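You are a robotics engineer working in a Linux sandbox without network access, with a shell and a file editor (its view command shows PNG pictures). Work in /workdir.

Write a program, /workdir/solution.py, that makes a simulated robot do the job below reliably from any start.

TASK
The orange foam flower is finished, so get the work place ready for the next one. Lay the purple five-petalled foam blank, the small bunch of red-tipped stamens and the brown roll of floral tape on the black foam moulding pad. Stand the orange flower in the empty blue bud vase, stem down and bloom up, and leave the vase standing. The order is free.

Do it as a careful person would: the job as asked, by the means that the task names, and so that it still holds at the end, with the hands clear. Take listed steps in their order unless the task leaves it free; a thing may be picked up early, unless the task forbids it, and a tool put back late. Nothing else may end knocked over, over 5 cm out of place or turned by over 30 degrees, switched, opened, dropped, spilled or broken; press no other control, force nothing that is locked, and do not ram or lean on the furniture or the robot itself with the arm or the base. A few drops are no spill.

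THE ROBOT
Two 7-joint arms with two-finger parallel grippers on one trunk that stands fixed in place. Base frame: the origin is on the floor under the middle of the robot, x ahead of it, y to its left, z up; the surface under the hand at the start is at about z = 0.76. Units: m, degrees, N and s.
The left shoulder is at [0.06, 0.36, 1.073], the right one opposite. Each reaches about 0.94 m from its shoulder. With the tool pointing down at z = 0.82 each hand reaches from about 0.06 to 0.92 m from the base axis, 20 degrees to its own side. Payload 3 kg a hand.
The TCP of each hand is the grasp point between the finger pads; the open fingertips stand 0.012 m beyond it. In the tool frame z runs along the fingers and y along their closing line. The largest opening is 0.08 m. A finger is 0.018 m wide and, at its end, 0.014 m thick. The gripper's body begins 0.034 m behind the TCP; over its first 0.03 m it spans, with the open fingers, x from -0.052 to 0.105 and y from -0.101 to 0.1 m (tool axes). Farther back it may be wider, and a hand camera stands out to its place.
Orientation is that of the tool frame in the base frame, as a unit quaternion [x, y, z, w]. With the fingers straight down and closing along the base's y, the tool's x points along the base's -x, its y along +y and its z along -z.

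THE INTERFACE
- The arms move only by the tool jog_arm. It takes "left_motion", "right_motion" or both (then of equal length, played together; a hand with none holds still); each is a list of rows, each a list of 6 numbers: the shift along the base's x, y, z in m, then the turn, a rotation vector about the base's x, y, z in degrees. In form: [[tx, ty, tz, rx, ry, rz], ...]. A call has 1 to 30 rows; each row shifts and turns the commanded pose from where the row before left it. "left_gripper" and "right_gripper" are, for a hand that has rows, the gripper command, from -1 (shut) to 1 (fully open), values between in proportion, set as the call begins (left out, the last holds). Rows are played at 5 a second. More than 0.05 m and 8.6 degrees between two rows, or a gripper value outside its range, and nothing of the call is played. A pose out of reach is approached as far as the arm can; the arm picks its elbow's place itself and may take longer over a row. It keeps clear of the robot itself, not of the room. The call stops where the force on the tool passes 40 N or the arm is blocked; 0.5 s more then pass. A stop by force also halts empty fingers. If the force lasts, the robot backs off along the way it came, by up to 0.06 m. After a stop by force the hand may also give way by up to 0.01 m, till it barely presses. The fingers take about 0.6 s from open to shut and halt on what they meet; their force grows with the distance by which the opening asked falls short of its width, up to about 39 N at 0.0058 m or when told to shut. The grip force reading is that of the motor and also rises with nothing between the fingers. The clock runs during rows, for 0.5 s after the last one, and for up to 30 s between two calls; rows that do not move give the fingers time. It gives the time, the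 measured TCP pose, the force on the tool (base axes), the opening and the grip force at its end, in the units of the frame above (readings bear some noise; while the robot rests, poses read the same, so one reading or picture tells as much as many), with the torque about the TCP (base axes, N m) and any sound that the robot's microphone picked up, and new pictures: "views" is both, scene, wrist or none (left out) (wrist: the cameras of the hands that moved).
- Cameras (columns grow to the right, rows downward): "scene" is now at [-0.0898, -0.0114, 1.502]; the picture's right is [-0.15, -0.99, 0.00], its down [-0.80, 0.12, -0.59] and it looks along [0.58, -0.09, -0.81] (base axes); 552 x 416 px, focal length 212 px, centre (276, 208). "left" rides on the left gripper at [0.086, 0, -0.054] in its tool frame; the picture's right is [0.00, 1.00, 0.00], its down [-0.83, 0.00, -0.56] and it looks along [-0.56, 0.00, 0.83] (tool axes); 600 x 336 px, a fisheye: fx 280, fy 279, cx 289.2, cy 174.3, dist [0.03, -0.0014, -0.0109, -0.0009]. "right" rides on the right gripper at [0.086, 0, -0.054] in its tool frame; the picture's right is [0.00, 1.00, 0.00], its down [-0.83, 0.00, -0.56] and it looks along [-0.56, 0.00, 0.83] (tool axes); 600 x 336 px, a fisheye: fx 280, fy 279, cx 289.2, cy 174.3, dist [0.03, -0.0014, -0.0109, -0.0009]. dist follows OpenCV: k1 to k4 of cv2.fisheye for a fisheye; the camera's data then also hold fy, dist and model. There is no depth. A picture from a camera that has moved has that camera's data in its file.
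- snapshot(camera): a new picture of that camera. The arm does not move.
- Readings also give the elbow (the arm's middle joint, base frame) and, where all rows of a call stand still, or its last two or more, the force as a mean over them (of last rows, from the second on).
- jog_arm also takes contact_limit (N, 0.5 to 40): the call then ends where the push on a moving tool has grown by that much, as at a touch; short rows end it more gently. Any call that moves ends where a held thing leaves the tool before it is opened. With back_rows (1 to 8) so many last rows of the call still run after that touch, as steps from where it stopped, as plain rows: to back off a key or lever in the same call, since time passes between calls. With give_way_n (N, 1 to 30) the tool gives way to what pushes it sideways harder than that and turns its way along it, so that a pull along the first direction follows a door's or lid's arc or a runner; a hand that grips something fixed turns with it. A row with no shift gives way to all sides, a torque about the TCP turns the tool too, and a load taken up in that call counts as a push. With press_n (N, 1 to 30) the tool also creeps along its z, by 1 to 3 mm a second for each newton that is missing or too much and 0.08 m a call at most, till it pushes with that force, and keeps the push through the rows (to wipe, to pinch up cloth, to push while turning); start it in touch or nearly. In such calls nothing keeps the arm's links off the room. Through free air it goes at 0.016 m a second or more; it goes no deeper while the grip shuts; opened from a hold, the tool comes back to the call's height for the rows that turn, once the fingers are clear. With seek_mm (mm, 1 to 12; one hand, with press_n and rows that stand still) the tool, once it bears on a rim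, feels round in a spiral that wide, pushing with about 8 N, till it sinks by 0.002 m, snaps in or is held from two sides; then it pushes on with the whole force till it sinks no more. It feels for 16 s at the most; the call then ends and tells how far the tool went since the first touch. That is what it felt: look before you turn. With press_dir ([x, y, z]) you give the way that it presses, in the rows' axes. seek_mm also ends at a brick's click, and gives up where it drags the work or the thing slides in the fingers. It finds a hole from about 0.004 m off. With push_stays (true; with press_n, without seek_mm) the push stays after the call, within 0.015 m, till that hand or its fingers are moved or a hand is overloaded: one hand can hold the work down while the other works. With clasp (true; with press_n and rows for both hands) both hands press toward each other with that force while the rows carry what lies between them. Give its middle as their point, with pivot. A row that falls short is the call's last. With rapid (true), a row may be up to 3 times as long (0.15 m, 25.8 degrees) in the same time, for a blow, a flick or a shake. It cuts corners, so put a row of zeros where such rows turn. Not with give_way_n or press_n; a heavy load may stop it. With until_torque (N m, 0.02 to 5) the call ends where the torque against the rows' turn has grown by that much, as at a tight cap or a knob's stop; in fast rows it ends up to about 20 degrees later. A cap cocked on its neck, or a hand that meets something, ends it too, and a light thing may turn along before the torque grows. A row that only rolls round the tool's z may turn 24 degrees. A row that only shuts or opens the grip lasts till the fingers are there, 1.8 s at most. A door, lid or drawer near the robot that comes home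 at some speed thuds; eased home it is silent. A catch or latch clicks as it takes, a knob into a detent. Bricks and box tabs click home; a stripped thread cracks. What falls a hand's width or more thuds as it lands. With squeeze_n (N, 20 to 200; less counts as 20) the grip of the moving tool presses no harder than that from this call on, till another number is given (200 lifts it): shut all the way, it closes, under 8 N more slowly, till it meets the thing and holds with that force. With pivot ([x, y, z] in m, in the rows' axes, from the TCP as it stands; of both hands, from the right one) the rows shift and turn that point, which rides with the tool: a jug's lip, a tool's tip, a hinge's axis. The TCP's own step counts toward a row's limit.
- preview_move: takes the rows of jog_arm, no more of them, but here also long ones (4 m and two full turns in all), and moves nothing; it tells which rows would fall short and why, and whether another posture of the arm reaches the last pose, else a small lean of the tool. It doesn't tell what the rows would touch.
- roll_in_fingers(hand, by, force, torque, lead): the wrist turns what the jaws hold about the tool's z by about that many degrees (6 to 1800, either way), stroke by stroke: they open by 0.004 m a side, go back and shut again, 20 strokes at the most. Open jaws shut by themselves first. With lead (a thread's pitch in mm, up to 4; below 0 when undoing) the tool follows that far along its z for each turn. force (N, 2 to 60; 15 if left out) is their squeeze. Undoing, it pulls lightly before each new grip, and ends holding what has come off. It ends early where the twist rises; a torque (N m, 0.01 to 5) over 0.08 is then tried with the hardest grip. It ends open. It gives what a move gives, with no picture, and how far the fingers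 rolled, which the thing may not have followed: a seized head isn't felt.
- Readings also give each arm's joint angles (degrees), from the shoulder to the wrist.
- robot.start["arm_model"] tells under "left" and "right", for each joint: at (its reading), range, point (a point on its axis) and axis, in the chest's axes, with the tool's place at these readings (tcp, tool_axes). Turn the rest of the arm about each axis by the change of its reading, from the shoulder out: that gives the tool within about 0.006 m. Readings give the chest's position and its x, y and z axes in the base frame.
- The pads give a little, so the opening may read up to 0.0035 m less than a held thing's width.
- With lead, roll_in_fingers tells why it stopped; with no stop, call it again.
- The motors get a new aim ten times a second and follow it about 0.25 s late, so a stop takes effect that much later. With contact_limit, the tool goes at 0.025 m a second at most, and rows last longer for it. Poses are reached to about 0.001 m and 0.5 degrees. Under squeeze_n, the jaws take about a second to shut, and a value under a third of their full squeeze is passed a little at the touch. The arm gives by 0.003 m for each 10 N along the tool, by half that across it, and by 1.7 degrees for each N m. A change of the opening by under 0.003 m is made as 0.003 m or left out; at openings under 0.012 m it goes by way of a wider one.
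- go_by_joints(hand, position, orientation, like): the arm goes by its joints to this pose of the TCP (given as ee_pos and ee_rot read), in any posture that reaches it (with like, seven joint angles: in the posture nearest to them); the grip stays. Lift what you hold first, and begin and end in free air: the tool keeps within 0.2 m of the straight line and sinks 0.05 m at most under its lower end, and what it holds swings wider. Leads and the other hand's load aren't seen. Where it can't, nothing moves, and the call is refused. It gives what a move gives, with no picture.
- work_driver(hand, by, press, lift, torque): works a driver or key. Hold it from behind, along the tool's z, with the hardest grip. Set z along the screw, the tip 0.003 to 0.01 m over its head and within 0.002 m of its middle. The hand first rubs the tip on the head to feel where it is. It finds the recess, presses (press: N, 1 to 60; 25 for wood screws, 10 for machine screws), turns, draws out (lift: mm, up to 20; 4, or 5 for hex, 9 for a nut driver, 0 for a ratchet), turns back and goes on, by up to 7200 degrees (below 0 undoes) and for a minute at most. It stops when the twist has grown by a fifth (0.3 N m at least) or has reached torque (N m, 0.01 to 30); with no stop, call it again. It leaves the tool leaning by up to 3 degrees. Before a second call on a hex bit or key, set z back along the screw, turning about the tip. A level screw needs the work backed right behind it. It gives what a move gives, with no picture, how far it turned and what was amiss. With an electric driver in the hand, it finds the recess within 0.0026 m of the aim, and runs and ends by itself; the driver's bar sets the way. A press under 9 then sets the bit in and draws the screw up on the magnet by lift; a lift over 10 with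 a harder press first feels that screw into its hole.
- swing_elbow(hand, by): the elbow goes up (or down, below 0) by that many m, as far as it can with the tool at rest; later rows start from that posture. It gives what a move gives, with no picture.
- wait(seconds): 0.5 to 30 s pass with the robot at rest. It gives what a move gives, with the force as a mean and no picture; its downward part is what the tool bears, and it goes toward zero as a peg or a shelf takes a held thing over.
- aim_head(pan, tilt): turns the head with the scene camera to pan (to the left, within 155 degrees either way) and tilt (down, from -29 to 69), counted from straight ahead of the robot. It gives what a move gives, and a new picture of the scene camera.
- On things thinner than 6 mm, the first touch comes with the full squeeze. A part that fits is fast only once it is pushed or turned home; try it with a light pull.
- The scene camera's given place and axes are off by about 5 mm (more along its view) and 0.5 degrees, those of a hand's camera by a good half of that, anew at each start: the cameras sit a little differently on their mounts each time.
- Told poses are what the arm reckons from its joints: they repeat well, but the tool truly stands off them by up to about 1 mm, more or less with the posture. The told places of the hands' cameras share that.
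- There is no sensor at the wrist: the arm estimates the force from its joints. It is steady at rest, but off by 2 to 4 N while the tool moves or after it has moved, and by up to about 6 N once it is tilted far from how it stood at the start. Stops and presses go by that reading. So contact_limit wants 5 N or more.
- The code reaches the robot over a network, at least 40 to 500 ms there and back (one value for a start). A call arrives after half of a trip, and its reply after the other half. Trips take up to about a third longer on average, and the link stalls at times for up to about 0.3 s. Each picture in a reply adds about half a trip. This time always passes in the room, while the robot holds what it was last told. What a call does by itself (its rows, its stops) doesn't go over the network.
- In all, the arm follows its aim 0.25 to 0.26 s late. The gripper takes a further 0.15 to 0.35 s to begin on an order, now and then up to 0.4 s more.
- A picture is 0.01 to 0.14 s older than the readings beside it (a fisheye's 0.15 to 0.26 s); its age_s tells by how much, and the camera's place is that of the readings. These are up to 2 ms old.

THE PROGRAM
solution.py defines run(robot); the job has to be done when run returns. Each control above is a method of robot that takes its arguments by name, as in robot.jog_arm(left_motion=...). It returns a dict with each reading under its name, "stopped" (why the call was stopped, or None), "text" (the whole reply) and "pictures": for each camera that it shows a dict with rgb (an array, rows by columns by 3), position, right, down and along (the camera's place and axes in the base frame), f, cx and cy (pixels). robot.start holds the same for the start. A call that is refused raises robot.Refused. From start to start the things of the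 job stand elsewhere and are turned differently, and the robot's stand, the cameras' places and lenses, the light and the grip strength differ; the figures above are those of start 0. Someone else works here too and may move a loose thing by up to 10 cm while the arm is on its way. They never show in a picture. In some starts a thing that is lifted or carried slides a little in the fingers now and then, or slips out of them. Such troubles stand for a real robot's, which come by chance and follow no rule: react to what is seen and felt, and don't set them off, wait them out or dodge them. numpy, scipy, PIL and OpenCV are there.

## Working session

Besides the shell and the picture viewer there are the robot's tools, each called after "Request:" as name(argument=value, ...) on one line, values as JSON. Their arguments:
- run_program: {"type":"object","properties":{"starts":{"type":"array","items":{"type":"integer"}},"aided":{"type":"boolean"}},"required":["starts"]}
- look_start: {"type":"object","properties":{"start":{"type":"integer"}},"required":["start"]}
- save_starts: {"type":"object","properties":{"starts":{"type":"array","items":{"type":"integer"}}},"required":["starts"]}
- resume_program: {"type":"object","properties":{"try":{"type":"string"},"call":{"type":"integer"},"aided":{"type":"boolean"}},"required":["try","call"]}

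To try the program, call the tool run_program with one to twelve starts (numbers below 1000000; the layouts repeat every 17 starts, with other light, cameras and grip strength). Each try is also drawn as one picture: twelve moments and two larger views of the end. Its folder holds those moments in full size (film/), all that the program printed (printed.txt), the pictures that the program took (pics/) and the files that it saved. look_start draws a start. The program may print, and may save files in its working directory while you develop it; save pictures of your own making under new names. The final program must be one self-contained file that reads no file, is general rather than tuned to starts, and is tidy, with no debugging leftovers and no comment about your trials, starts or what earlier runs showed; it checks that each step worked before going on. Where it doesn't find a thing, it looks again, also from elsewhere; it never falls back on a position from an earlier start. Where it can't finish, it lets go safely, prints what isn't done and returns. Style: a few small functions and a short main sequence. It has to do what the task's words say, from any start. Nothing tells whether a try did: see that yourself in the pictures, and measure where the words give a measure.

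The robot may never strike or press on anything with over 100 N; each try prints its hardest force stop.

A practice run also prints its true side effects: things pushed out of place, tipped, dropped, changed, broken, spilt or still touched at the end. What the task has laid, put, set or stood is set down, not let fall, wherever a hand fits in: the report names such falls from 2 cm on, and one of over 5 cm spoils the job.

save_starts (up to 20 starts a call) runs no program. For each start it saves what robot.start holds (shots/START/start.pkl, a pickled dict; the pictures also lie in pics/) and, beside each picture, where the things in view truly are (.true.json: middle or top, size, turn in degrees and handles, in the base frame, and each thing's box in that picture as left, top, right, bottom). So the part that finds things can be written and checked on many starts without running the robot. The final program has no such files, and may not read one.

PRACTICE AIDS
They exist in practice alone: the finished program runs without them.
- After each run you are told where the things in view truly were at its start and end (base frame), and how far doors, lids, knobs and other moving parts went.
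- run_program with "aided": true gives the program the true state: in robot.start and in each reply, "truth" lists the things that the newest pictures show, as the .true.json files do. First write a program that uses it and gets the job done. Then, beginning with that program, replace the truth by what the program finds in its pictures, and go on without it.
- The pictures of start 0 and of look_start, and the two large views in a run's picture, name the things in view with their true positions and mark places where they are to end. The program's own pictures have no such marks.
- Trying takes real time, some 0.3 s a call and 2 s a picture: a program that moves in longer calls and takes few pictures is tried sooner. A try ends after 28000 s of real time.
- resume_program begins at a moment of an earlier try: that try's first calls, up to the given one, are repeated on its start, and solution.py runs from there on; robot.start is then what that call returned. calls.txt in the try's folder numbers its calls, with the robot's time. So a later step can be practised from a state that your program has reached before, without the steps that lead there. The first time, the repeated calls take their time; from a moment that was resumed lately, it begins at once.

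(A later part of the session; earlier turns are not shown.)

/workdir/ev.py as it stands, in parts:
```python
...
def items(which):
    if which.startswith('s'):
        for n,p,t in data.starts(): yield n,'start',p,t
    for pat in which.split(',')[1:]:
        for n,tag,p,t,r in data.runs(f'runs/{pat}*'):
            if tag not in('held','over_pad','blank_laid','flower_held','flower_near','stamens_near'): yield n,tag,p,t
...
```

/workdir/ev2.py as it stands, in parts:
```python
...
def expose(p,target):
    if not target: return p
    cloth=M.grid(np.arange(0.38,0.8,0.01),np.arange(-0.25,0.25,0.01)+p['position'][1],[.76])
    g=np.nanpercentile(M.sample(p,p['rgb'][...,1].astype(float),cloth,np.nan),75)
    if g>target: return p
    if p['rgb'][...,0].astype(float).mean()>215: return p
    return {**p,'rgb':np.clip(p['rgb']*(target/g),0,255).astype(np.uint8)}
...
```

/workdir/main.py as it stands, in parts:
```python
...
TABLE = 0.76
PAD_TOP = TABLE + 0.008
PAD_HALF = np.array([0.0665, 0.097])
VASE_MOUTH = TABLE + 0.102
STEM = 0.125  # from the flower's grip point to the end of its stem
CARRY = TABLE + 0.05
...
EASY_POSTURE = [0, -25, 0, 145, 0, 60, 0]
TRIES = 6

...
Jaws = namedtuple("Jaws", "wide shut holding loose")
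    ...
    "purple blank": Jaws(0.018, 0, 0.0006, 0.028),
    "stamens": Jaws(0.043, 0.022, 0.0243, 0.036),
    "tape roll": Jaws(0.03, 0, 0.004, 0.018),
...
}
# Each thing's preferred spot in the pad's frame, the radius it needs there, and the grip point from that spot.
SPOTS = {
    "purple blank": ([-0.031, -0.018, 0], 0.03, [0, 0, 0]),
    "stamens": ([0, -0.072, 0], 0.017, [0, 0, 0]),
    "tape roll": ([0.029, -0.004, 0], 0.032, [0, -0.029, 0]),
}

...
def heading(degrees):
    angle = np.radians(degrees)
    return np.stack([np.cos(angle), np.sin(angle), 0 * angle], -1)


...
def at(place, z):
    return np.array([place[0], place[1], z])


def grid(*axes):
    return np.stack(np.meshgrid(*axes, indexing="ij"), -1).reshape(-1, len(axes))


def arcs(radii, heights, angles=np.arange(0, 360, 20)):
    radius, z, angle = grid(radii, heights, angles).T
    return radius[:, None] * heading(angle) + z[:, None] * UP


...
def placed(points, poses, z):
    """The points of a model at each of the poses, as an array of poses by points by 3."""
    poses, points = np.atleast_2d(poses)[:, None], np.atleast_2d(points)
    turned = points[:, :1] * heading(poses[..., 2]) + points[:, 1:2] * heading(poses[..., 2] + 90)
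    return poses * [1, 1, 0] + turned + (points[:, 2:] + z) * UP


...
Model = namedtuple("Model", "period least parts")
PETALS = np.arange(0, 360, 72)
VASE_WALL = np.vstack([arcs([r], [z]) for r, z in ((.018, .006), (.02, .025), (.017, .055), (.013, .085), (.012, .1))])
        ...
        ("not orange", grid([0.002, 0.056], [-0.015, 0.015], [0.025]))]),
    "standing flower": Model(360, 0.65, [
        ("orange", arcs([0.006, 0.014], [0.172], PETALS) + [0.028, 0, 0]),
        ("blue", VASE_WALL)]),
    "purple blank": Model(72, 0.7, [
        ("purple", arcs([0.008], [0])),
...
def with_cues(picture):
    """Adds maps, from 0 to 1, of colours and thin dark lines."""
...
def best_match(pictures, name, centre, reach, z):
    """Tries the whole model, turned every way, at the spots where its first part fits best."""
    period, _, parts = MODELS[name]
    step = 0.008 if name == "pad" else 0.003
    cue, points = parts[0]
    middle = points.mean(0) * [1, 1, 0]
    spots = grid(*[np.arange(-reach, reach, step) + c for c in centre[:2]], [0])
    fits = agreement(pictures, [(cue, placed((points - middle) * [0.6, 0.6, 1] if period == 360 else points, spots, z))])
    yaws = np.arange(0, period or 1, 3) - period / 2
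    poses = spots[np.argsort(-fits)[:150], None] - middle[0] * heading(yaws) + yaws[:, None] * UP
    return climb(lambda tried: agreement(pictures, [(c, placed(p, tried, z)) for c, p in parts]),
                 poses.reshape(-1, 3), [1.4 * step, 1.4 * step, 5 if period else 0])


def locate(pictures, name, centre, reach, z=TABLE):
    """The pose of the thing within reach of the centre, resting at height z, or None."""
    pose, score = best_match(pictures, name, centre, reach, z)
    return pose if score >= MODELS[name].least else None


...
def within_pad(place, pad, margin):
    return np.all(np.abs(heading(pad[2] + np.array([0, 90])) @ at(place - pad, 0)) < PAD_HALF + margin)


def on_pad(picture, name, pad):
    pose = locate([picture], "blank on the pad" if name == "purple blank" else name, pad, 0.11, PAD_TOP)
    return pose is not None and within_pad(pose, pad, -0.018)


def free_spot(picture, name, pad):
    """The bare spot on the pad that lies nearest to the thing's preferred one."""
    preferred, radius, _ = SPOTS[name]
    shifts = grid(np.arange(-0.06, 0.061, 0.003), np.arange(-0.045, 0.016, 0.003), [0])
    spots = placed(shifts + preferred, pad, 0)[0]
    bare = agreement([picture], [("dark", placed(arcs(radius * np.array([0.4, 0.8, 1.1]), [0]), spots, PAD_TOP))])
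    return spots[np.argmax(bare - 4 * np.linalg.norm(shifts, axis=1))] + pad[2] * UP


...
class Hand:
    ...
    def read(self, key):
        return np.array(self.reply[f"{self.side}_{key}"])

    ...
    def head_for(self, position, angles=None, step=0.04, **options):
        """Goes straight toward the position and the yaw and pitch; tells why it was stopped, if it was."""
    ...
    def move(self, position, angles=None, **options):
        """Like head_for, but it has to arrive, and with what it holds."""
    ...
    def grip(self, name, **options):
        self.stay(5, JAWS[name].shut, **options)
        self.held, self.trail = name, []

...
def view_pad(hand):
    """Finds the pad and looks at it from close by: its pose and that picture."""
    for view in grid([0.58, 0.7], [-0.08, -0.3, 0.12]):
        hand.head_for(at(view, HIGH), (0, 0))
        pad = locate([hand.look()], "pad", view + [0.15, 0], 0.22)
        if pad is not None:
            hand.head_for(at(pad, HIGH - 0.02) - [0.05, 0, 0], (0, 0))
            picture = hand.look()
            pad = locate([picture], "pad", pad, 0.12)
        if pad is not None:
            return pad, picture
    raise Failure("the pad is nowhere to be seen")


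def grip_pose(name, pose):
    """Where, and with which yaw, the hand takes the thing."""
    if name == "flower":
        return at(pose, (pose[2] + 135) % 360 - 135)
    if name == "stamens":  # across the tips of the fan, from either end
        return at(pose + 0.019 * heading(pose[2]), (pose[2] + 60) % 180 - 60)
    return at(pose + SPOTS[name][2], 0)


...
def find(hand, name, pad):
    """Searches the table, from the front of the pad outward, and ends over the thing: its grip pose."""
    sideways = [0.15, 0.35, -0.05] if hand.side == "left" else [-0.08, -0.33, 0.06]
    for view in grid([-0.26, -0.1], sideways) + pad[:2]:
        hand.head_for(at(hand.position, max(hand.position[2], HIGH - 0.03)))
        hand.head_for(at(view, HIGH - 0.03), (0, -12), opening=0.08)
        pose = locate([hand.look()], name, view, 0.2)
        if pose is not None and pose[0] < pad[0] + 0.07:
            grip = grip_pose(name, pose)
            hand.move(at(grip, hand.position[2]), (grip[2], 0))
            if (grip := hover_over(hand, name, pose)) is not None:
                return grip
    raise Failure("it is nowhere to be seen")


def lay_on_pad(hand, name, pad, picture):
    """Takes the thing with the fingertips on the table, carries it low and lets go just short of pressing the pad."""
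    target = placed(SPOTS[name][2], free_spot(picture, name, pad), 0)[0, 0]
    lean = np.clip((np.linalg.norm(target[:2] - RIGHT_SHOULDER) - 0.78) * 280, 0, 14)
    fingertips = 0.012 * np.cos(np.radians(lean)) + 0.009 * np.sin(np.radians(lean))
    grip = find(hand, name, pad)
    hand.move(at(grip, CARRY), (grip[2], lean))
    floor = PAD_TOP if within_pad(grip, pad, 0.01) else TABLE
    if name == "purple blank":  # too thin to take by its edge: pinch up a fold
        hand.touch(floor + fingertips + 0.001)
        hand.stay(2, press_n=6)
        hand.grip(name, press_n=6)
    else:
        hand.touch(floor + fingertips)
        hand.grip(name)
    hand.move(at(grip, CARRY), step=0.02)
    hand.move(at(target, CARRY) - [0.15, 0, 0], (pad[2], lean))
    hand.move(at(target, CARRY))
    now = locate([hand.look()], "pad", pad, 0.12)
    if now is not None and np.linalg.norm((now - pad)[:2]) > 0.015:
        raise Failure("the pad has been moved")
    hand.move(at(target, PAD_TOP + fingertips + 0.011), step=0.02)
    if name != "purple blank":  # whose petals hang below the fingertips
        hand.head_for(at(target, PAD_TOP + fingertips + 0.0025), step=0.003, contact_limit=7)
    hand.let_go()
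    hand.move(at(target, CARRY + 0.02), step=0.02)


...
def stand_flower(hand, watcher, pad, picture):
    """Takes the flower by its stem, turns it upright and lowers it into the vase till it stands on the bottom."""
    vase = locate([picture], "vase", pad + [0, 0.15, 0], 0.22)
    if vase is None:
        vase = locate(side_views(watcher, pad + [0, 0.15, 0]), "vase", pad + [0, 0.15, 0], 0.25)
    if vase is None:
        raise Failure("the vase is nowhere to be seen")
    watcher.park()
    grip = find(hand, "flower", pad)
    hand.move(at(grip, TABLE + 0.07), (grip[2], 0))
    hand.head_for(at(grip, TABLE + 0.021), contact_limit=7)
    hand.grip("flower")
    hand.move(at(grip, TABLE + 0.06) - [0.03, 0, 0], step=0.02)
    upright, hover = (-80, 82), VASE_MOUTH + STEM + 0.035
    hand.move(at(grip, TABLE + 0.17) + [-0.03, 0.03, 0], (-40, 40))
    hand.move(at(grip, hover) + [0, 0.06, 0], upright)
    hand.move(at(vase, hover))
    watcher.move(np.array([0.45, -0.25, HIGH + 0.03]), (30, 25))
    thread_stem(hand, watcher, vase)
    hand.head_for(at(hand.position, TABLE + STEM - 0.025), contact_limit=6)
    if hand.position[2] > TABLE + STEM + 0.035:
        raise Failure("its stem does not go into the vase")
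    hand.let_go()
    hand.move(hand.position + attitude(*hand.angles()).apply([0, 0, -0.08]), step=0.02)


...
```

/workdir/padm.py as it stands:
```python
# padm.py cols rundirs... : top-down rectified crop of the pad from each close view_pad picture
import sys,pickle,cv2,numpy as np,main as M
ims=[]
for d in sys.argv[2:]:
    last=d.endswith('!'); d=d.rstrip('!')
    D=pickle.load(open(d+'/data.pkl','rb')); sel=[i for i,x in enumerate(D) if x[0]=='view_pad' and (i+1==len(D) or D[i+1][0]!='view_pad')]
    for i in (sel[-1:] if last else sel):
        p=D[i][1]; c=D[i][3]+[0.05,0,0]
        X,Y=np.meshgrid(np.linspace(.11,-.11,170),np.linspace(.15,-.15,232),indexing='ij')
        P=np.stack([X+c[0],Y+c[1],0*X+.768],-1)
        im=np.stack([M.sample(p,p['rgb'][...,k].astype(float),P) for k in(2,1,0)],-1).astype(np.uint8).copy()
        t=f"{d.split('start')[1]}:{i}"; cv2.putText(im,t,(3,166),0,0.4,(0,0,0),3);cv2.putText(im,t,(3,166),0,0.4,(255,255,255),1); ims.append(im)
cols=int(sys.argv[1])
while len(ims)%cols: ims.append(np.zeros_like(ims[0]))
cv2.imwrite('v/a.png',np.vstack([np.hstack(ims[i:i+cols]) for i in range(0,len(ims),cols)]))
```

```bash
cd /workdir && cp main.py main_v2.py && python3 - <<'EOF'
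s=open('main.py').read()
def rep(a,b):
    global s
    assert s.count(a)==1,(s.count(a),a)
    s=s.replace(a,b)
rep('TRIES = 6','TRIES = 10')
rep('"stamens": Jaws(0.043, 0.022, 0.0243, 0.036)','"stamens": Jaws(0.043, 0.022, 0.02, 0.036)')
rep('''# Each thing's preferred spot in the pad's frame, the radius it needs there, and the grip point from that spot.
SPOTS = {
    "purple blank": ([-0.031, -0.018, 0], 0.03, [0, 0, 0]),
    "stamens": ([0, -0.072, 0], 0.017, [0, 0, 0]),
    "tape roll": ([0.029, -0.004, 0], 0.032, [0, -0.029, 0]),
}''','''# A thing's preferred spot in the pad's frame, the radius it needs there, the grip point from that spot,
# and how far the held thing may hang below the fingertips.
Spot = namedtuple("Spot", "preferred radius grip hang")
SPOTS = {
    "purple blank": Spot([-0.031, -0.018, 0], 0.03, [0, 0, 0], 0.011),
    "stamens": Spot([0, -0.072, 0], 0.017, [0, 0, 0], 0.004),
    "tape roll": Spot([0.029, -0.004, 0], 0.032, [0, -0.029, 0], 0.005),
}''')
rep('''    "standing flower": Model(360, 0.65, [
        ("orange", arcs([0.006, 0.014], [0.172], PETALS) + [0.028, 0, 0]),
        ("blue", VASE_WALL)]),
''','''    "raised bloom": Model(0, 0.6, [
        ("orange", arcs([0.006, 0.014], [0.172], PETALS))]),
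''')
rep('''    spots = grid(*[np.arange(-reach, reach, step) + c for c in centre[:2]], [0])
''','''    spots = placed(grid(*[np.arange(-r, r, step) for r in reach * np.ones(2)], [0]), centre, 0)[0]
''')
rep('''    pose = locate([picture], "blank on the pad" if name == "purple blank" else name, pad, 0.11, PAD_TOP)
    return pose is not None and within_pad(pose, pad, -0.018)
''','''    model = "blank on the pad" if name == "purple blank" else name
    pose, score = best_match([picture], model, pad, PAD_HALF - 0.006, PAD_TOP)
    return score > 0.72 and within_pad(pose, pad, -0.018)


def in_vase(picture, pad):
    vase = locate([picture], "vase", pad + BESIDE_PAD, 0.22)
    return vase is not None and locate([picture], "raised bloom", vase, 0.03) is not None
''')
rep('VASE_MOUTH = TABLE + 0.102\n','BESIDE_PAD = np.array([0, 0.15, 0])  # where the search for the vase begins\nVASE_MOUTH = TABLE + 0.102\n')
rep('    preferred, radius, _ = SPOTS[name]\n','    preferred, radius, *_ = SPOTS[name]\n')
rep('''    for view in grid([0.58, 0.7], [-0.08, -0.3, 0.12]):''','''    for view in grid([0.58, 0.7], [-0.08, -0.3, 0.12], [0]):''')
rep('view + [0.15, 0], 0.22','view + [0.15, 0, 0], 0.22')
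rep('for view in grid([-0.26, -0.1], sideways) + pad[:2]:','for view in grid([-0.26, -0.1], sideways, [0]) + at(pad, 0):')
rep('pose + SPOTS[name][2], 0','pose + SPOTS[name].grip, 0')
rep('placed(SPOTS[name][2], free_spot','placed(SPOTS[name].grip, free_spot')
rep('''    hand.move(at(target, CARRY) - [0.15, 0, 0], (pad[2], lean))
''','''    hand.move(np.array([max(grip[0], target[0] - 0.21), target[1], CARRY]), (pad[2], lean))
''')
rep('np.linalg.norm((now - pad)[:2]) > 0.015','np.linalg.norm((now - pad)[:2]) > 0.025')
rep('''    hand.move(at(target, PAD_TOP + fingertips + 0.011), step=0.02)
    if name != "purple blank":  # whose petals hang below the fingertips
        hand.head_for(at(target, PAD_TOP + fingertips + 0.0025), step=0.003, contact_limit=7)
''','''    hand.head_for(at(target, PAD_TOP + fingertips + SPOTS[name].hang), step=0.004, contact_limit=7)
''')
s=s.replace('pad + [0, 0.15, 0]','pad + BESIDE_PAD')
rep('''    if locate([picture], "standing flower", pad + BESIDE_PAD, 0.22) is None:
''','''    if not in_vase(picture, pad):
''')
open('main.py','w').write(s)
EOF
cat > chk.py <<'EOF'
# evaluate the pad-view checks on recorded aided runs
import sys,glob,pickle,numpy as np,main as M,ev2
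np.set_printoptions(precision=3,suppress=True,linewidth=200)
res={}
for d in sorted(glob.glob('runs/01[2347]_*')):
    D=pickle.load(open(d+'/data.pkl','rb'))
    sel=[i for i,x in enumerate(D) if x[0]=='view_pad' and (i+1==len(D) or D[i+1][0]!='view_pad')]
    for i in sel:
        p=M.with_cues(ev2.expose(D[i][1],float(sys.argv[1]))); t=D[i][2]
        pad=M.locate([p],'pad',M.at(D[i][3]+[.05,0,0],0),0.12)
        if pad is None: print('nopad',d,i); continue
        T={'purple blank':False,'stamens':False,'tape roll':False,'flower':False}
        for x in t:
            if 'centre' not in x: continue
            C=np.array(x['centre']); w=M.within_pad(C,pad,0)
            if x['name']=='floral tape roll' and w: T['tape roll']=True
            if x['name']=='stamen bunch' and w: T['stamens']=True
            if x['name']=='foam flower blank' and 'lies_open' in x and w and (M.heading(pad[2]+90)@M.at(C-pad,0))<0.025: T['purple blank']=True
            if x['name']=='foam flower' and abs(x['size'][2]-.174)<.002 and C[2]>.83: T['flower']=True
        for name in M.SPOTS:
            q,s=M.best_match([p],'blank on the pad' if name=='purple blank' else name,pad,M.PAD_HALF-0.006,M.PAD_TOP)
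            res.setdefault(name,[]).append((T[name],round(float(s),2),bool(M.within_pad(q,pad,-0.018)),d[5:]+f':{i}'))
        v,sv=M.best_match([p],'vase',pad+M.BESIDE_PAD,0.22,M.TABLE)
        q,s=M.best_match([p],'raised bloom',v,0.03,M.TABLE)
        res.setdefault('flower',[]).append((T['flower'],round(float(s),2),True,d[5:]+f':{i}'))
        res.setdefault('vase',[]).append((T['flower'],round(float(sv),2),True,d[5:]+f':{i}'))
for n,r in res.items():
    print(n,'true lowest',sorted([x[1:] for x in r if x[0]])[:3],'outside',[x for x in r if x[0] and not x[2]])
    print('   false highest',sorted([x[1:] for x in r if not x[0]],reverse=(n!='vase'))[:4])
EOF
for g in 0 225 250; do (python3 chk.py $g > o$g.txt 2>&1 &) ; done; sleep 100; tail -n 20 o0.txt o225.txt o250.txt
```

```text
==> o0.txt <==
purple blank true lowest [(0.84, True, '017_start52:76'), (0.85, True, '017_start52:54'), (0.85, True, '017_start52:61')] outside []
   false highest [(0.62, False, '012_start19:28'), (0.62, False, '012_start19:19'), (0.61, False, '012_start19:36'), (0.61, False, '012_start19:24')]
stamens true lowest [(0.74, True, '012_start19:40'), (0.95, True, '017_start59:24'), (0.96, True, '017_start52:23')] outside []
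   false highest [(0.56, True, '017_start59:6'), (0.54, True, '017_start48:6'), (0.53, True, '017_start59:11'), (0.53, False, '017_start43:6')]
tape roll true lowest [(0.86, True, '017_start43:20'), (0.86, True, '017_start43:26'), (0.87, True, '017_start43:36')] outside []
   false highest [(0.37, True, '017_start43:1'), (0.36, True, '017_start43:10'), (0.35, True, '017_start43:6'), (0.35, True, '017_start43:15')]
flower true lowest [(1.0, True, '012_start19:36'), (1.0, True, '012_start19:40'), (1.0, True, '012_start24:25')] outside []
   false highest [(0.5, True, '017_start59:6'), (0.5, True, '017_start59:16'), (0.5, True, '017_start59:11'), (0.5, True, '017_start59:1')]
vase true lowest [(0.8, True, '017_start59:24'), (0.85, True, '017_start43:36'), (0.87, True, '012_start19:36')] outside []
   false highest [(0.79, True, '017_start59:1'), (0.8, True, '017_start59:16'), (0.8, True, '017_start59:6'), (0.81, True, '017_start59:11')]

==> o225.txt <==
purple blank true lowest [(0.82, True, '017_start52:76'), (0.85, True, '017_start52:54'), (0.86, True, '017_start52:61')] outside []
   false highest [(0.68, False, '017_start52:1'), (0.64, False, '012_start19:24'), (0.62, False, '012_start19:19'), (0.61, False, '012_start19:1')]
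stamens true lowest [(0.74, True, '012_start19:40'), (0.95, True, '017_start44:39'), (0.95, True, '017_start59:24')] outside []
   false highest [(0.69, True, '017_start44:20'), (0.68, True, '017_start44:34'), (0.68, True, '017_start44:30'), (0.65, True, '017_start44:15')]
tape roll true lowest [(0.86, True, '017_start43:20'), (0.86, True, '017_start43:26'), (0.87, True, '017_start43:36')] outside []
   false highest [(0.41, True, '017_start44:6'), (0.41, True, '017_start44:1'), (0.38, True, '017_start44:15'), (0.35, True, '017_start44:11')]
flower true lowest [(1.0, True, '012_start19:36'), (1.0, True, '012_start19:40'), (1.0, True, '012_start24:25')] outside []
   false highest [(0.5, True, '017_start59:6'), (0.5, True, '017_start59:16'), (0.5, True, '017_start59:11'), (0.5, True, '017_start59:1')]
vase true lowest [(0.8, True, '017_start59:24'), (0.83, True, '017_start62:35'), (0.87, True, '012_start19:36')] outside []
   false highest [(0.79, True, '017_start59:1'), (0.8, True, '017_start59:16'), (0.8, True, '017_start59:6'), (0.81, True, '017_start59:11')]

==> o250.txt <==
purple blank true lowest [(0.82, True, '017_start52:76'), (0.85, True, '017_start52:54'), (0.85, True, '017_start52:68')] outside []
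   false highest [(0.65, False, '012_start24:1'), (0.63, False, '012_start19:36'), (0.63, False, '012_start19:24'), (0.62, False, '012_start19:19')]
stamens true lowest [(0.74, True, '012_start19:40'), (0.94, True, '017_start43:20'), (0.94, True, '017_start44:39')] outside []
   false highest [(0.72, True, '017_start44:34'), (0.7, True, '017_start44:20'), (0.68, True, '017_start44:30'), (0.66, True, '017_start44:6')]
tape roll true lowest [(0.86, True, '017_start43:26'), (0.87, True, '017_start43:20'), (0.87, True, '017_start43:36')] outside []
   false highest [(0.42, True, '017_start44:6'), (0.41, True, '017_start44:15'), (0.41, True, '017_start44:1'), (0.36, True, '017_start44:11')]
flower true lowest [(1.0, True, '012_start19:36'), (1.0, True, '012_start19:40'), (1.0, True, '012_start24:25')] outside []
   false highest [(0.5, True, '017_start59:6'), (0.5, True, '017_start59:16'), (0.5, True, '017_start59:11'), (0.5, True, '017_start59:1')]
vase true lowest [(0.69, True, '017_start44:39'), (0.71, True, '017_start44:34'), (0.74, True, '017_start44:30')] outside []
   false highest [(0.69, True, '017_start44:6'), (0.7, True, '017_start44:20'), (0.72, True, '017_start44:11'), (0.72, True, '017_start44:15')]
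```

```bash
cd /workdir && sed -i 's/"raised bloom": Model(0, 0.6,/"raised bloom": Model(0, 0.75,/; s/return score > 0.72 and within_pad/return score > 0.78 and within_pad/' main.py && python3 padm.py 4 runs/012_start19! runs/017_start44! runs/017_start59! runs/017_start52! && cat main.py hook.py > solution.py && python3 -c "import solution"
```

```text
(no output)
```

View /workdir/v/a.png

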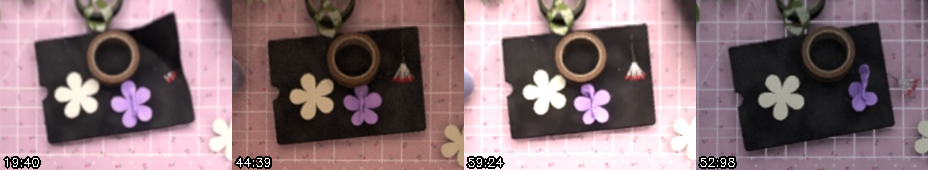

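Request:
run_program(starts=[100,101,102,103,104,105])

```text
start 100: the program ran to its end; ended at 270 s after 143 calls; force stops 0; side effects: none; picture: runs/019_start100/film.png
truly, at the start (base frame, m): floral tape roll middle [0.348, -0.216, 0.766], turned -30.0 degrees; moulding pad middle [0.657, -0.103, 0.766]; foam flower blank middle [0.45, -0.2, 0.76], its own corners [[0.426, -0.219, 0.76], [0.46, -0.228, 0.76], [0.48, -0.195, 0.76], [0.451, -0.171, 0.76]], 100% lying open; stamen bunch middle [0.419, -0.108, 0.763], turned -158.0 degrees; foam flower middle [0.478, 0.073, 0.775], turned -90.0 degrees; blue bud vase top [0.613, 0.055, 0.768], turned -154.0 degrees; foam leaf middle [0.586, 0.26, 0.764], its own corners [[0.575, 0.283, 0.764], [0.571, 0.242, 0.764], [0.592, 0.237, 0.764], [0.605, 0.277, 0.764]], 100% lying open; foam flower blank middle [0.661, 0.31, 0.764], its own corners [[0.631, 0.306, 0.764], [0.655, 0.281, 0.764], [0.689, 0.299, 0.764], [0.677, 0.334, 0.764]], 100% lying open; blank tray middle [0.625, 0.31, 0.767], turned -90.0 degrees; bud vase middle [0.613, 0.055, 0.812], turned -154.0 degrees; ball tool middle [0.773, 0.29, 0.77], turned 90.0 degrees; foam leaf middle [0.585, 0.362, 0.764], its own corners [[0.567, 0.38, 0.764], [0.577, 0.34, 0.764], [0.598, 0.343, 0.764], [0.597, 0.384, 0.764]], 100% lying open; foam flower blank middle [0.661, 0.384, 0.764], its own corners [[0.633, 0.396, 0.764], [0.641, 0.362, 0.764], [0.68, 0.36, 0.764], [0.687, 0.396, 0.764]], 100% lying open; iron middle [0.786, -0.336, 0.858], turned -63.0 degrees; ball tool middle [0.805, 0.29, 0.77], turned 90.0 degrees; tool tray middle [0.805, 0.29, 0.77], turned -90.0 degrees
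truly, at the end (base frame, m): floral tape roll middle [0.686, -0.11, 0.775], turned -18.0 degrees; moulding pad middle [0.657, -0.103, 0.766]; foam flower blank middle [0.624, -0.123, 0.773], its own corners [[0.604, -0.138, 0.778], [0.63, -0.146, 0.772], [0.653, -0.125, 0.77], [0.624, -0.099, 0.774]], 90% lying open; stamen bunch middle [0.69, -0.174, 0.772], turned 96.0 degrees; foam flower middle [0.61, 0.047, 0.855], turned -151.0 degrees; blue bud vase top [0.613, 0.055, 0.768], turned -154.0 degrees; foam leaf middle [0.585, 0.362, 0.764], its own corners [[0.567, 0.38, 0.764], [0.577, 0.34, 0.764], [0.598, 0.343, 0.764], [0.597, 0.384, 0.764]], 100% lying open; sponge middle [0.605, -0.535, 0.776]; foam flower blank middle [0.583, -0.255, 0.763], its own corners [[0.552, -0.256, 0.763], [0.574, -0.283, 0.763], [0.61, -0.269, 0.763], [0.602, -0.233, 0.763]], 100% lying open; foam flower blank middle [0.661, 0.384, 0.764], its own corners [[0.633, 0.396, 0.764], [0.641, 0.362, 0.764], [0.68, 0.36, 0.764], [0.687, 0.396, 0.764]], 100% lying open; blank tray middle [0.625, 0.31, 0.767], turned -90.0 degrees; foam leaf middle [0.586, 0.26, 0.764], its own corners [[0.575, 0.283, 0.764], [0.571, 0.242, 0.764], [0.592, 0.237, 0.764], [0.605, 0.277, 0.764]], 100% lying open; art brush middle [0.545, -0.62, 0.765], turned -88.0 degrees; foam flower blank middle [0.661, 0.31, 0.764], its own corners [[0.631, 0.306, 0.764], [0.655, 0.281, 0.764], [0.689, 0.299, 0.764], [0.677, 0.334, 0.764]], 100% lying open; drying tray middle [0.7, 0.53, 0.771], turned -90.0 degrees; iron middle [0.786, -0.336, 0.858], turned -63.0 degrees
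All done.

start 101: the program ran to its end; ended at 221 s after 154 calls; force stops 0; side effects: none; picture: runs/019_start101/film.png
truly, at the start (base frame, m): floral tape roll middle [0.387, -0.081, 0.766], turned -108.0 degrees; moulding pad middle [0.657, -0.103, 0.766]; foam flower blank middle [0.45, -0.2, 0.76], its own corners [[0.426, -0.219, 0.76], [0.46, -0.228, 0.76], [0.48, -0.195, 0.76], [0.451, -0.171, 0.76]], 100% lying open; stamen bunch middle [0.295, -0.23, 0.763], turned -67.0 degrees; foam flower middle [0.478, 0.073, 0.775], turned -90.0 degrees; blue bud vase top [0.635, 0.127, 0.768], turned -133.0 degrees; foam flower blank middle [0.583, -0.255, 0.763], its own corners [[0.552, -0.256, 0.763], [0.574, -0.283, 0.763], [0.61, -0.269, 0.763], [0.602, -0.233, 0.763]], 100% lying open; iron middle [0.786, -0.336, 0.858], turned -63.0 degrees; bud vase middle [0.635, 0.127, 0.812], turned -133.0 degrees; foam leaf middle [0.586, 0.26, 0.764], its own corners [[0.575, 0.283, 0.764], [0.571, 0.242, 0.764], [0.592, 0.237, 0.764], [0.605, 0.277, 0.764]], 100% lying open; foam flower blank middle [0.641, -0.06, 0.769], its own corners [[0.614, -0.048, 0.769], [0.622, -0.082, 0.769], [0.66, -0.084, 0.769], [0.668, -0.048, 0.769]], 100% lying open; cutting mat middle [0.725, -0.15, 0.761], turned -90.0 degrees; blank tray middle [0.625, 0.31, 0.767], turned -90.0 degrees; foam flower blank middle [0.661, 0.31, 0.764], its own corners [[0.631, 0.306, 0.764], [0.655, 0.281, 0.764], [0.689, 0.299, 0.764], [0.677, 0.334, 0.764]], 100% lying open; foam leaf middle [0.585, 0.362, 0.764], its own corners [[0.567, 0.38, 0.764], [0.577, 0.34, 0.764], [0.598, 0.343, 0.764], [0.597, 0.384, 0.764]], 100% lying open; ball tool middle [0.773,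 0.29, 0.77], turned 90.0 degrees
truly, at the end (base frame, m): floral tape roll middle [0.688, -0.107, 0.775], turned -98.0 degrees; moulding pad middle [0.657, -0.103, 0.766]; foam flower blank middle [0.628, -0.125, 0.771], its own corners [[0.605, -0.143, 0.773], [0.64, -0.148, 0.771], [0.657, -0.123, 0.772], [0.63, -0.098, 0.77]], 100% lying open; stamen bunch middle [0.635, -0.177, 0.771], turned -90.0 degrees; foam flower middle [0.626, 0.125, 0.855], turned -149.0 degrees; blue bud vase top [0.635, 0.127, 0.768], turned -133.0 degrees; foam leaf middle [0.585, 0.362, 0.764], its own corners [[0.567, 0.38, 0.764], [0.577, 0.34, 0.764], [0.598, 0.343, 0.764], [0.597, 0.384, 0.764]], 100% lying open; sponge middle [0.605, -0.535, 0.776]; foam flower blank middle [0.583, -0.255, 0.763], its own corners [[0.552, -0.256, 0.763], [0.574, -0.283, 0.763], [0.61, -0.269, 0.763], [0.602, -0.233, 0.763]], 100% lying open; foam flower blank middle [0.661, 0.384, 0.764], its own corners [[0.633, 0.396, 0.764], [0.641, 0.362, 0.764], [0.68, 0.36, 0.764], [0.687, 0.396, 0.764]], 100% lying open; blank tray middle [0.625, 0.31, 0.767], turned -90.0 degrees; foam leaf middle [0.586, 0.26, 0.764], its own corners [[0.575, 0.283, 0.764], [0.571, 0.242, 0.764], [0.592, 0.237, 0.764], [0.605, 0.277, 0.764]], 100% lying open; art brush middle [0.545, -0.62, 0.765], turned -88.0 degrees; foam flower blank middle [0.661, 0.31, 0.764], its own corners [[0.631, 0.306, 0.764], [0.655, 0.281, 0.764], [0.689, 0.299, 0.764], [0.677, 0.334, 0.764]], 100% lying open; drying tray middle [0.7, 0.53, 0.771], turned -90.0 degrees; iron middle [0.786, -0.336, 0.858], turned -63.0 degrees
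All done.

start 102: the program ran to its end; ended at 406 s after 240 calls; force stops 0; side effects: none; picture: runs/019_start102/film.png
truly, at the start (base frame, m): floral tape roll middle [0.531, 0.019, 0.766], turned -12.0 degrees; moulding pad middle [0.757, -0.003, 0.766]; foam flower blank middle [0.55, -0.1, 0.76], its own corners [[0.526, -0.119, 0.76], [0.56, -0.128, 0.76], [0.58, -0.095, 0.76], [0.551, -0.071, 0.76]], 100% lying open; stamen bunch middle [0.464, -0.398, 0.763], turned -109.0 degrees; foam flower middle [0.578, 0.173, 0.775], turned -90.0 degrees; blue bud vase top [0.767, 0.143, 0.768], turned 98.0 degrees; foam flower blank middle [0.683, -0.155, 0.763], its own corners [[0.652, -0.156, 0.763], [0.674, -0.183, 0.763], [0.71, -0.169, 0.763], [0.702, -0.133, 0.763]], 100% lying open; iron middle [0.886, -0.236, 0.858], turned -63.0 degrees; sponge middle [0.705, -0.435, 0.776]; cutting mat middle [0.825, -0.05, 0.761], turned -90.0 degrees; foam flower blank middle [0.741, 0.04, 0.769], its own corners [[0.714, 0.052, 0.769], [0.722, 0.018, 0.769], [0.76, 0.016, 0.769], [0.768, 0.052, 0.769]], 100% lying open; foam leaf middle [0.686, 0.36, 0.764], its own corners [[0.675, 0.383, 0.764], [0.671, 0.342, 0.764], [0.692, 0.337, 0.764], [0.705, 0.377, 0.764]], 100% lying open; loose tape end middle [0.867, 0.018, 0.773], its own corners [[0.885, -0.038, 0.763], [0.898, 0.004, 0.774], [0.898, 0.005, 0.763], [0.875, -0.041, 0.763]], 93% lying open; art brush middle [0.645, -0.52, 0.765], turned -88.0 degrees; floral tape roll middle [0.868, 0.019, 0.768], turned -90.0 degrees; foam leaf middle [0.685, 0.462, 0.764], its own corners [[0.667, 0.48, 0.764], [0.677, 0.44, 0.764], [0.698, 0.442, 0.764], [0.697, 0.484, 0.764]], 100%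 lying open
truly, at the end (base frame, m): floral tape roll middle [0.787, -0.011, 0.775], turned -14.0 degrees; moulding pad middle [0.76, 0.003, 0.766]; foam flower blank middle [0.727, -0.024, 0.772], its own corners [[0.7, -0.034, 0.773], [0.734, -0.048, 0.771], [0.757, -0.024, 0.774], [0.732, 0.002, 0.77]], 98% lying open; stamen bunch middle [0.732, -0.059, 0.771], turned -101.0 degrees; foam flower middle [0.764, 0.135, 0.855], turned -149.0 degrees; blue bud vase top [0.767, 0.143, 0.768], turned 98.0 degrees; art brush middle [0.645, -0.52, 0.765], turned -88.0 degrees; foam leaf middle [0.685, 0.462, 0.764], its own corners [[0.667, 0.48, 0.764], [0.677, 0.44, 0.764], [0.698, 0.442, 0.764], [0.697, 0.484, 0.764]], 100% lying open; sponge middle [0.705, -0.435, 0.776]; foam leaf middle [0.686, 0.36, 0.764], its own corners [[0.675, 0.383, 0.764], [0.671, 0.342, 0.764], [0.692, 0.337, 0.764], [0.705, 0.377, 0.764]], 100% lying open; blank tray middle [0.725, 0.41, 0.767], turned -90.0 degrees; index card middle [0.705, -0.575, 0.761], turned -93.0 degrees; foam flower blank middle [0.761, 0.484, 0.764], its own corners [[0.733, 0.496, 0.764], [0.741, 0.462, 0.764], [0.78, 0.46, 0.764], [0.787, 0.496, 0.764]], 100% lying open; foam flower blank middle [0.761, 0.41, 0.764], its own corners [[0.731, 0.406, 0.764], [0.756, 0.381, 0.764], [0.789, 0.399, 0.764], [0.777, 0.434, 0.764]], 100% lying open
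truly, parts that move: iron heat dial turns from 0 (shut) to 270 (open) degrees: 0 at the start, 0 to 0 on the way, 0 at the end
stamens: something is in the fingers' way
All done.

start 103: the program ran to its end; ended at 659 s after 493 calls; force stops 0; side effects: none; picture: runs/019_start103/film.png
truly, at the start (base frame, m): floral tape roll middle [0.414, -0.097, 0.766], turned 2.0 degrees; moulding pad middle [0.757, -0.053, 0.766]; foam flower blank middle [0.55, -0.15, 0.76], its own corners [[0.526, -0.169, 0.76], [0.56, -0.178, 0.76], [0.58, -0.145, 0.76], [0.551, -0.121, 0.76]], 100% lying open; stamen bunch middle [0.579, -0.005, 0.763], turned -137.0 degrees; foam flower middle [0.578, 0.123, 0.775], turned -90.0 degrees; blue bud vase top [0.716, 0.134, 0.768], turned -19.0 degrees; foam flower blank middle [0.683, -0.205, 0.763], its own corners [[0.652, -0.206, 0.763], [0.674, -0.233, 0.763], [0.71, -0.219, 0.763], [0.702, -0.183, 0.763]], 100% lying open; foam flower blank middle [0.741, -0.01, 0.769], its own corners [[0.714, 0.002, 0.769], [0.722, -0.032, 0.769], [0.76, -0.034, 0.769], [0.768, 0.002, 0.769]], 100% lying open; foam leaf middle [0.686, 0.31, 0.764], its own corners [[0.675, 0.333, 0.764], [0.671, 0.292, 0.764], [0.692, 0.287, 0.764], [0.705, 0.327, 0.764]], 100% lying open; foam leaf middle [0.685, 0.412, 0.764], its own corners [[0.667, 0.43, 0.764], [0.677, 0.39, 0.764], [0.698, 0.392, 0.764], [0.697, 0.434, 0.764]], 100% lying open; iron middle [0.886, -0.286, 0.858], turned -63.0 degrees; cutting mat middle [0.825, -0.1, 0.761], turned -90.0 degrees; blank tray middle [0.725, 0.36, 0.767], turned -90.0 degrees; bud vase middle [0.716, 0.134, 0.812], turned -19.0 degrees; foam flower blank middle [0.761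, 0.36, 0.764], its own corners [[0.731, 0.356, 0.764], [0.756, 0.331, 0.764], [0.789, 0.349, 0.764], [0.777, 0.384, 0.764]], 100% lying open; foam flower blank middle [0.761, 0.434, 0.764], its own corners [[0.733, 0.446, 0.764], [0.741, 0.412, 0.764], [0.78, 0.41, 0.764], [0.787, 0.446, 0.764]], 100% lying open
truly, at the end (base frame, m): floral tape roll middle [0.751, -0.073, 0.779], turned -15.0 degrees; moulding pad middle [0.764, -0.039, 0.767]; foam flower blank middle [0.81, -0.065, 0.773], its own corners [[0.784, -0.071, 0.774], [0.81, -0.089, 0.774], [0.836, -0.077, 0.773], [0.821, -0.042, 0.776]], 94% lying open; foam flower middle [0.71, 0.13, 0.855], turned -149.0 degrees; blue bud vase top [0.716, 0.136, 0.768], turned -19.0 degrees; foam leaf middle [0.685, 0.412, 0.764], its own corners [[0.667, 0.43, 0.764], [0.677, 0.39, 0.764], [0.698, 0.392, 0.764], [0.697, 0.434, 0.764]], 100% lying open; sponge middle [0.705, -0.485, 0.776]; art brush middle [0.645, -0.57, 0.765], turned -88.0 degrees; foam leaf middle [0.686, 0.31, 0.764], its own corners [[0.675, 0.333, 0.764], [0.671, 0.292, 0.764], [0.692, 0.287, 0.764], [0.705, 0.327, 0.764]], 100% lying open; blank tray middle [0.725, 0.36, 0.767], turned -90.0 degrees; foam flower blank middle [0.682, -0.204, 0.763], its own corners [[0.652, -0.204, 0.763], [0.674, -0.232, 0.763], [0.709, -0.218, 0.763], [0.701, -0.181, 0.763]], 100% lying open; foam flower blank middle [0.761, 0.434, 0.764], its own corners [[0.733, 0.446, 0.764], [0.741, 0.412, 0.764], [0.78, 0.41, 0.764], [0.787, 0.446, 0.764]], 100% lying open
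truly, parts that move: iron heat dial turns from 0 (shut) to 270 (open) degrees: 0 at the start, 0 to 0 on the way, 0 at the end
stamens: the right hand cannot reach [0.69 0.13 1.02]
tape roll: it is not between the fingers
stamens: it is nowhere to be seen
purple blank: it is nowhere to be seen
stamens: it is nowhere to be seen
stamens: it is nowhere to be seen
purple blank: it is nowhere to be seen
stamens: it is nowhere to be seen
stamens: it is nowhere to be seen
stamens: it is nowhere to be seen
stamens: the right hand cannot reach [ 0.79 -0.06  1.02]
stamens: it is nowhere to be seen
Not done: stamens

start 104: the program ran to its end; ended at 212 s after 145 calls; force stops 0; side effects: none; picture: runs/019_start104/film.png
truly, at the start (base frame, m): floral tape roll middle [0.418, -0.013, 0.766], turned -34.0 degrees; moulding pad middle [0.707, 0.047, 0.766]; foam flower blank middle [0.5, -0.05, 0.76], its own corners [[0.476, -0.069, 0.76], [0.51, -0.078, 0.76], [0.53, -0.045, 0.76], [0.501, -0.021, 0.76]], 100% lying open; stamen bunch middle [0.463, -0.349, 0.763], turned 119.0 degrees; foam flower middle [0.528, 0.223, 0.775], turned -90.0 degrees; blue bud vase top [0.709, 0.28, 0.768], turned -75.0 degrees; foam flower blank middle [0.633, -0.105, 0.763], its own corners [[0.602, -0.106, 0.763], [0.624, -0.133, 0.763], [0.66, -0.119, 0.763], [0.652, -0.083, 0.763]], 100% lying open; bud vase middle [0.709, 0.28, 0.812], turned -75.0 degrees; foam leaf middle [0.636, 0.41, 0.764], its own corners [[0.625, 0.434, 0.764], [0.621, 0.392, 0.764], [0.642, 0.388, 0.764], [0.655, 0.427, 0.764]], 100% lying open; iron middle [0.836, -0.186, 0.858], turned -63.0 degrees; blank tray middle [0.675, 0.46, 0.767], turned -90.0 degrees; sponge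 middle [0.655, -0.385, 0.776]; foam leaf middle [0.635, 0.512, 0.764], its own corners [[0.617, 0.53, 0.764], [0.627, 0.49, 0.764], [0.648, 0.493, 0.764], [0.647, 0.535, 0.764]], 100% lying open; foam flower blank middle [0.711, 0.46, 0.764], its own corners [[0.681, 0.456, 0.764], [0.705, 0.431, 0.764], [0.739, 0.449, 0.764], [0.727, 0.484, 0.764]], 100% lying open; foam flower blank middle [0.691, 0.09, 0.769], its own corners [[0.664, 0.102, 0.769], [0.672, 0.068, 0.769], [0.71, 0.066, 0.769], [0.718, 0.103, 0.769]], 100% lying open; cutting mat middle [0.775, 0.0, 0.761], turned -90.0 degrees
truly, at the end (base frame, m): floral tape roll middle [0.736, 0.042, 0.775], turned -20.0 degrees; moulding pad middle [0.707, 0.047, 0.766]; foam flower blank middle [0.674, 0.032, 0.774], its own corners [[0.656, 0.012, 0.771], [0.69, 0.011, 0.769], [0.701, 0.045, 0.769], [0.665, 0.057, 0.77]], 100% lying open; stamen bunch middle [0.736, -0.023, 0.771], turned 93.0 degrees; foam flower middle [0.706, 0.272, 0.855], turned -151.0 degrees; blue bud vase top [0.709, 0.28, 0.768], turned -75.0 degrees; art brush middle [0.595, -0.47, 0.765], turned -88.0 degrees; foam leaf middle [0.636, 0.41, 0.764], its own corners [[0.625, 0.434, 0.764], [0.621, 0.392, 0.764], [0.642, 0.388, 0.764], [0.655, 0.427, 0.764]], 100% lying open; sponge middle [0.655, -0.385, 0.776]; foam leaf middle [0.635, 0.512, 0.764], its own corners [[0.617, 0.53, 0.764], [0.627, 0.49, 0.764], [0.648, 0.493, 0.764], [0.647, 0.535, 0.764]], 100% lying open; blank tray middle [0.675, 0.46, 0.767], turned -90.0 degrees; index card middle [0.655, -0.525, 0.761], turned -93.0 degrees; foam flower blank middle [0.711, 0.46, 0.764], its own corners [[0.681, 0.456, 0.764], [0.705, 0.431, 0.764], [0.739, 0.449, 0.764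], [0.727, 0.484, 0.764]], 100% lying open; foam flower blank middle [0.711, 0.534, 0.764], its own corners [[0.683, 0.546, 0.764], [0.691, 0.512, 0.764], [0.73, 0.51, 0.764], [0.737, 0.547, 0.764]], 100% lying open; bud vase middle [0.709, 0.28, 0.812], turned -75.0 degrees
All done.

start 105: the program ran to its end; ended at 220 s after 145 calls; force stops 0; side effects: none; picture: runs/019_start105/film.png
truly, at the start (base frame, m): floral tape roll middle [0.457, -0.109, 0.766], turned -67.0 degrees; moulding pad middle [0.757, -0.103, 0.766]; foam flower blank middle [0.55, -0.2, 0.76], its own corners [[0.526, -0.219, 0.76], [0.56, -0.228, 0.76], [0.58, -0.195, 0.76], [0.551, -0.171, 0.76]], 100% lying open; stamen bunch middle [0.545, -0.425, 0.763], turned -161.0 degrees; foam flower middle [0.578, 0.073, 0.775], turned -90.0 degrees; blue bud vase top [0.719, 0.032, 0.768], turned 177.0 degrees; bud vase middle [0.719, 0.032, 0.812], turned 177.0 degrees; foam leaf middle [0.686, 0.26, 0.764], its own corners [[0.675, 0.283, 0.764], [0.671, 0.242, 0.764], [0.692, 0.237, 0.764], [0.705, 0.277, 0.764]], 100% lying open; foam flower blank middle [0.683, -0.255, 0.763], its own corners [[0.652, -0.256, 0.763], [0.674, -0.283, 0.763], [0.71, -0.269, 0.763], [0.702, -0.233, 0.763]], 100% lying open; blank tray middle [0.725, 0.31, 0.767], turned -90.0 degrees; foam flower blank middle [0.761, 0.31, 0.764], its own corners [[0.731, 0.306, 0.764], [0.755, 0.281, 0.764], [0.789, 0.299, 0.764], [0.777, 0.334, 0.764]], 100% lying open; foam leaf middle [0.685, 0.362, 0.764], its own corners [[0.667, 0.38, 0.764], [0.677, 0.34, 0.764], [0.698, 0.342, 0.764], [0.697, 0.384, 0.764]], 100% lying open; foam flower blank middle [0.741, -0.06, 0.769], its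 own corners [[0.714, -0.048, 0.769], [0.722, -0.082, 0.769], [0.76, -0.084, 0.769], [0.768, -0.048, 0.769]], 100% lying open; iron middle [0.886, -0.336, 0.858], turned -63.0 degrees; sponge middle [0.705, -0.535, 0.776]; finished foam flower middle [0.873, 0.056, 0.773], turned -90.0 degrees
truly, at the end (base frame, m): floral tape roll middle [0.783, -0.102, 0.775], turned -54.0 degrees; moulding pad middle [0.757, -0.103, 0.766]; foam flower blank middle [0.724, -0.123, 0.772], its own corners [[0.703, -0.142, 0.77], [0.737, -0.146, 0.773], [0.748, -0.108, 0.769], [0.724, -0.099, 0.77]], 97% lying open; stamen bunch middle [0.789, -0.171, 0.771], turned 93.0 degrees; foam flower middle [0.711, 0.032, 0.855], turned -149.0 degrees; blue bud vase top [0.719, 0.032, 0.768], turned 177.0 degrees; foam leaf middle [0.685, 0.362, 0.764], its own corners [[0.667, 0.38, 0.764], [0.677, 0.34, 0.764], [0.698, 0.342, 0.764], [0.697, 0.384, 0.764]], 100% lying open; foam flower blank middle [0.683, -0.255, 0.763], its own corners [[0.652, -0.256, 0.763], [0.674, -0.283, 0.763], [0.71, -0.269, 0.763], [0.702, -0.233, 0.763]], 100% lying open; sponge middle [0.705, -0.535, 0.776]; art brush middle [0.645, -0.62, 0.765], turned -88.0 degrees; foam leaf middle [0.686, 0.26, 0.764], its own corners [[0.675, 0.283, 0.764], [0.671, 0.242, 0.764], [0.692, 0.237, 0.764], [0.705, 0.277, 0.764]], 100% lying open; blank tray middle [0.725, 0.31, 0.767], turned -90.0 degrees; foam flower blank middle [0.761, 0.384, 0.764], its own corners [[0.733, 0.396, 0.764], [0.741, 0.362, 0.764], [0.78, 0.36, 0.764], [0.787, 0.396, 0.764]], 100% lying open
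truly, parts that move: iron heat dial turns from 0 (shut) to 270 (open) degrees: 0 at the start, 0 to 0 on the way, 0 at the end
All done.
```

```bash
cd /workdir && python3 padm.py 5 runs/019_start103 && grep -E "^PIC|^   " runs/019_start103/log.txt | head -70 | paste -sd' ' | sed 's/PIC/\nPIC/g; s/  */ /g' | cut -c1-260
```

```text
PIC 0 view_pad pad [0.7555, -0.0551, 6.3] 0.89 
PIC 1 view_pad pad [0.7583, -0.0551, 5.7] 0.91 blank on the pad [0.7433, 0.0401, 0.0] 0.61 stamens [0.7381, -0.1498, 0.475] 0.30 tape roll [0.8022, -0.0253, 0.0] 0.15 vase [0.7253, 0.1353, 0.0] 0.73 raised bloom [0.7558, 0.1384, 0.0] 0.10 
PIC 2 find purple blank [0.5503, -0.1514, 7.9833] 0.97 
PIC 3 hover_over purple blank [0.5526, -0.1512, 9.075] 0.85 
PIC 4 lay_on_pad pad [0.7493, -0.0506, 5.5208] 0.68 
PIC 5 view_pad pad [0.7555, -0.0558, 6.15] 0.91 
PIC 6 view_pad pad [0.7583, -0.0537, 6.025] 0.91 blank on the pad [0.7346, -0.074, 0.0] 0.98 stamens [0.7213, -0.0946, 131.0] 0.43 tape roll [0.8142, -0.011, 0.0] 0.14 vase [0.7256, 0.1365, 0.0] 0.75 raised bloom [0.7568, 0.1386, 0.0] 0.10 
PIC 7 find stamens [0.5807, -0.015, -44.3375] 0.66 
PIC 8 hover_over stamens [0.5842, -0.0124, -44.425] 0.95 
PIC 9 lay_on_pad pad [0.7525, -0.067, 5.6875] 0.75 
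PIC 10 view_pad pad [0.7629, -0.0537, -5.1875] 0.82 
PIC 11 view_pad pad [0.7657, -0.054, -5.2] 0.83 blank on the pad [0.7985, -0.0847, 0.0] 0.97 stamens [0.7838, -0.1005, 80.2] 0.54 tape roll [0.8133, -0.0658, 0.0] 0.12 vase [0.723, 0.1267, 0.0] 0.75 raised bloom [0.693, 0.0967, 0.0] 0.00 
PIC 12 find stamens [0.3818, -0.1359, 57.0375] 0.39 
PIC 13 find stamens [0.6413, -0.4982, 16.9317] 0.37 
PIC 14 find stamens [0.71, 0.1459, -144.375] 0.60 
PIC 15 view_pad pad [0.762, -0.0537, -5.5] 0.80 
PIC 16 view_pad pad [0.7669, -0.0559, -6.475] 0.84 blank on the pad [0.7998, -0.0797, 0.0] 0.92 stamens [0.8368, -0.081, -130.1075] 0.32 tape roll [0.8372, 0.0016, 0.0] 0.16 vase [0.7253, 0.1393, 0.0] 0.76 raised bloom [0.6953, 0.1093, 0.0] 0.00 
PIC 17 find tape roll [0.4183, -0.0981, 0.0] 0.88 
PIC 18 hover_over tape roll [0.4168, -0.0991, 0.0] 0.87 
PIC 19 view_pad pad [0.7597, -0.0555, -8.475] 0.81 
PIC 20 view_pad pad [0.7669, -0.0574, -6.025] 0.84 blank on the pad [0.8007, -0.0846, 0.0] 0.94 stamens [0.8032, -0.1059, 44.18] 0.45 tape roll [0.8375, 0.0004, 0.0] 0.16 vase [0.7256, 0.1376, 0.0] 0.74 raised bloom [0.6956, 0.1076, 0.0] 0.00 
PIC 21 find tape roll [0.4201, -0.1943, 0.0] 0.87 
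PIC 22 hover_over
```

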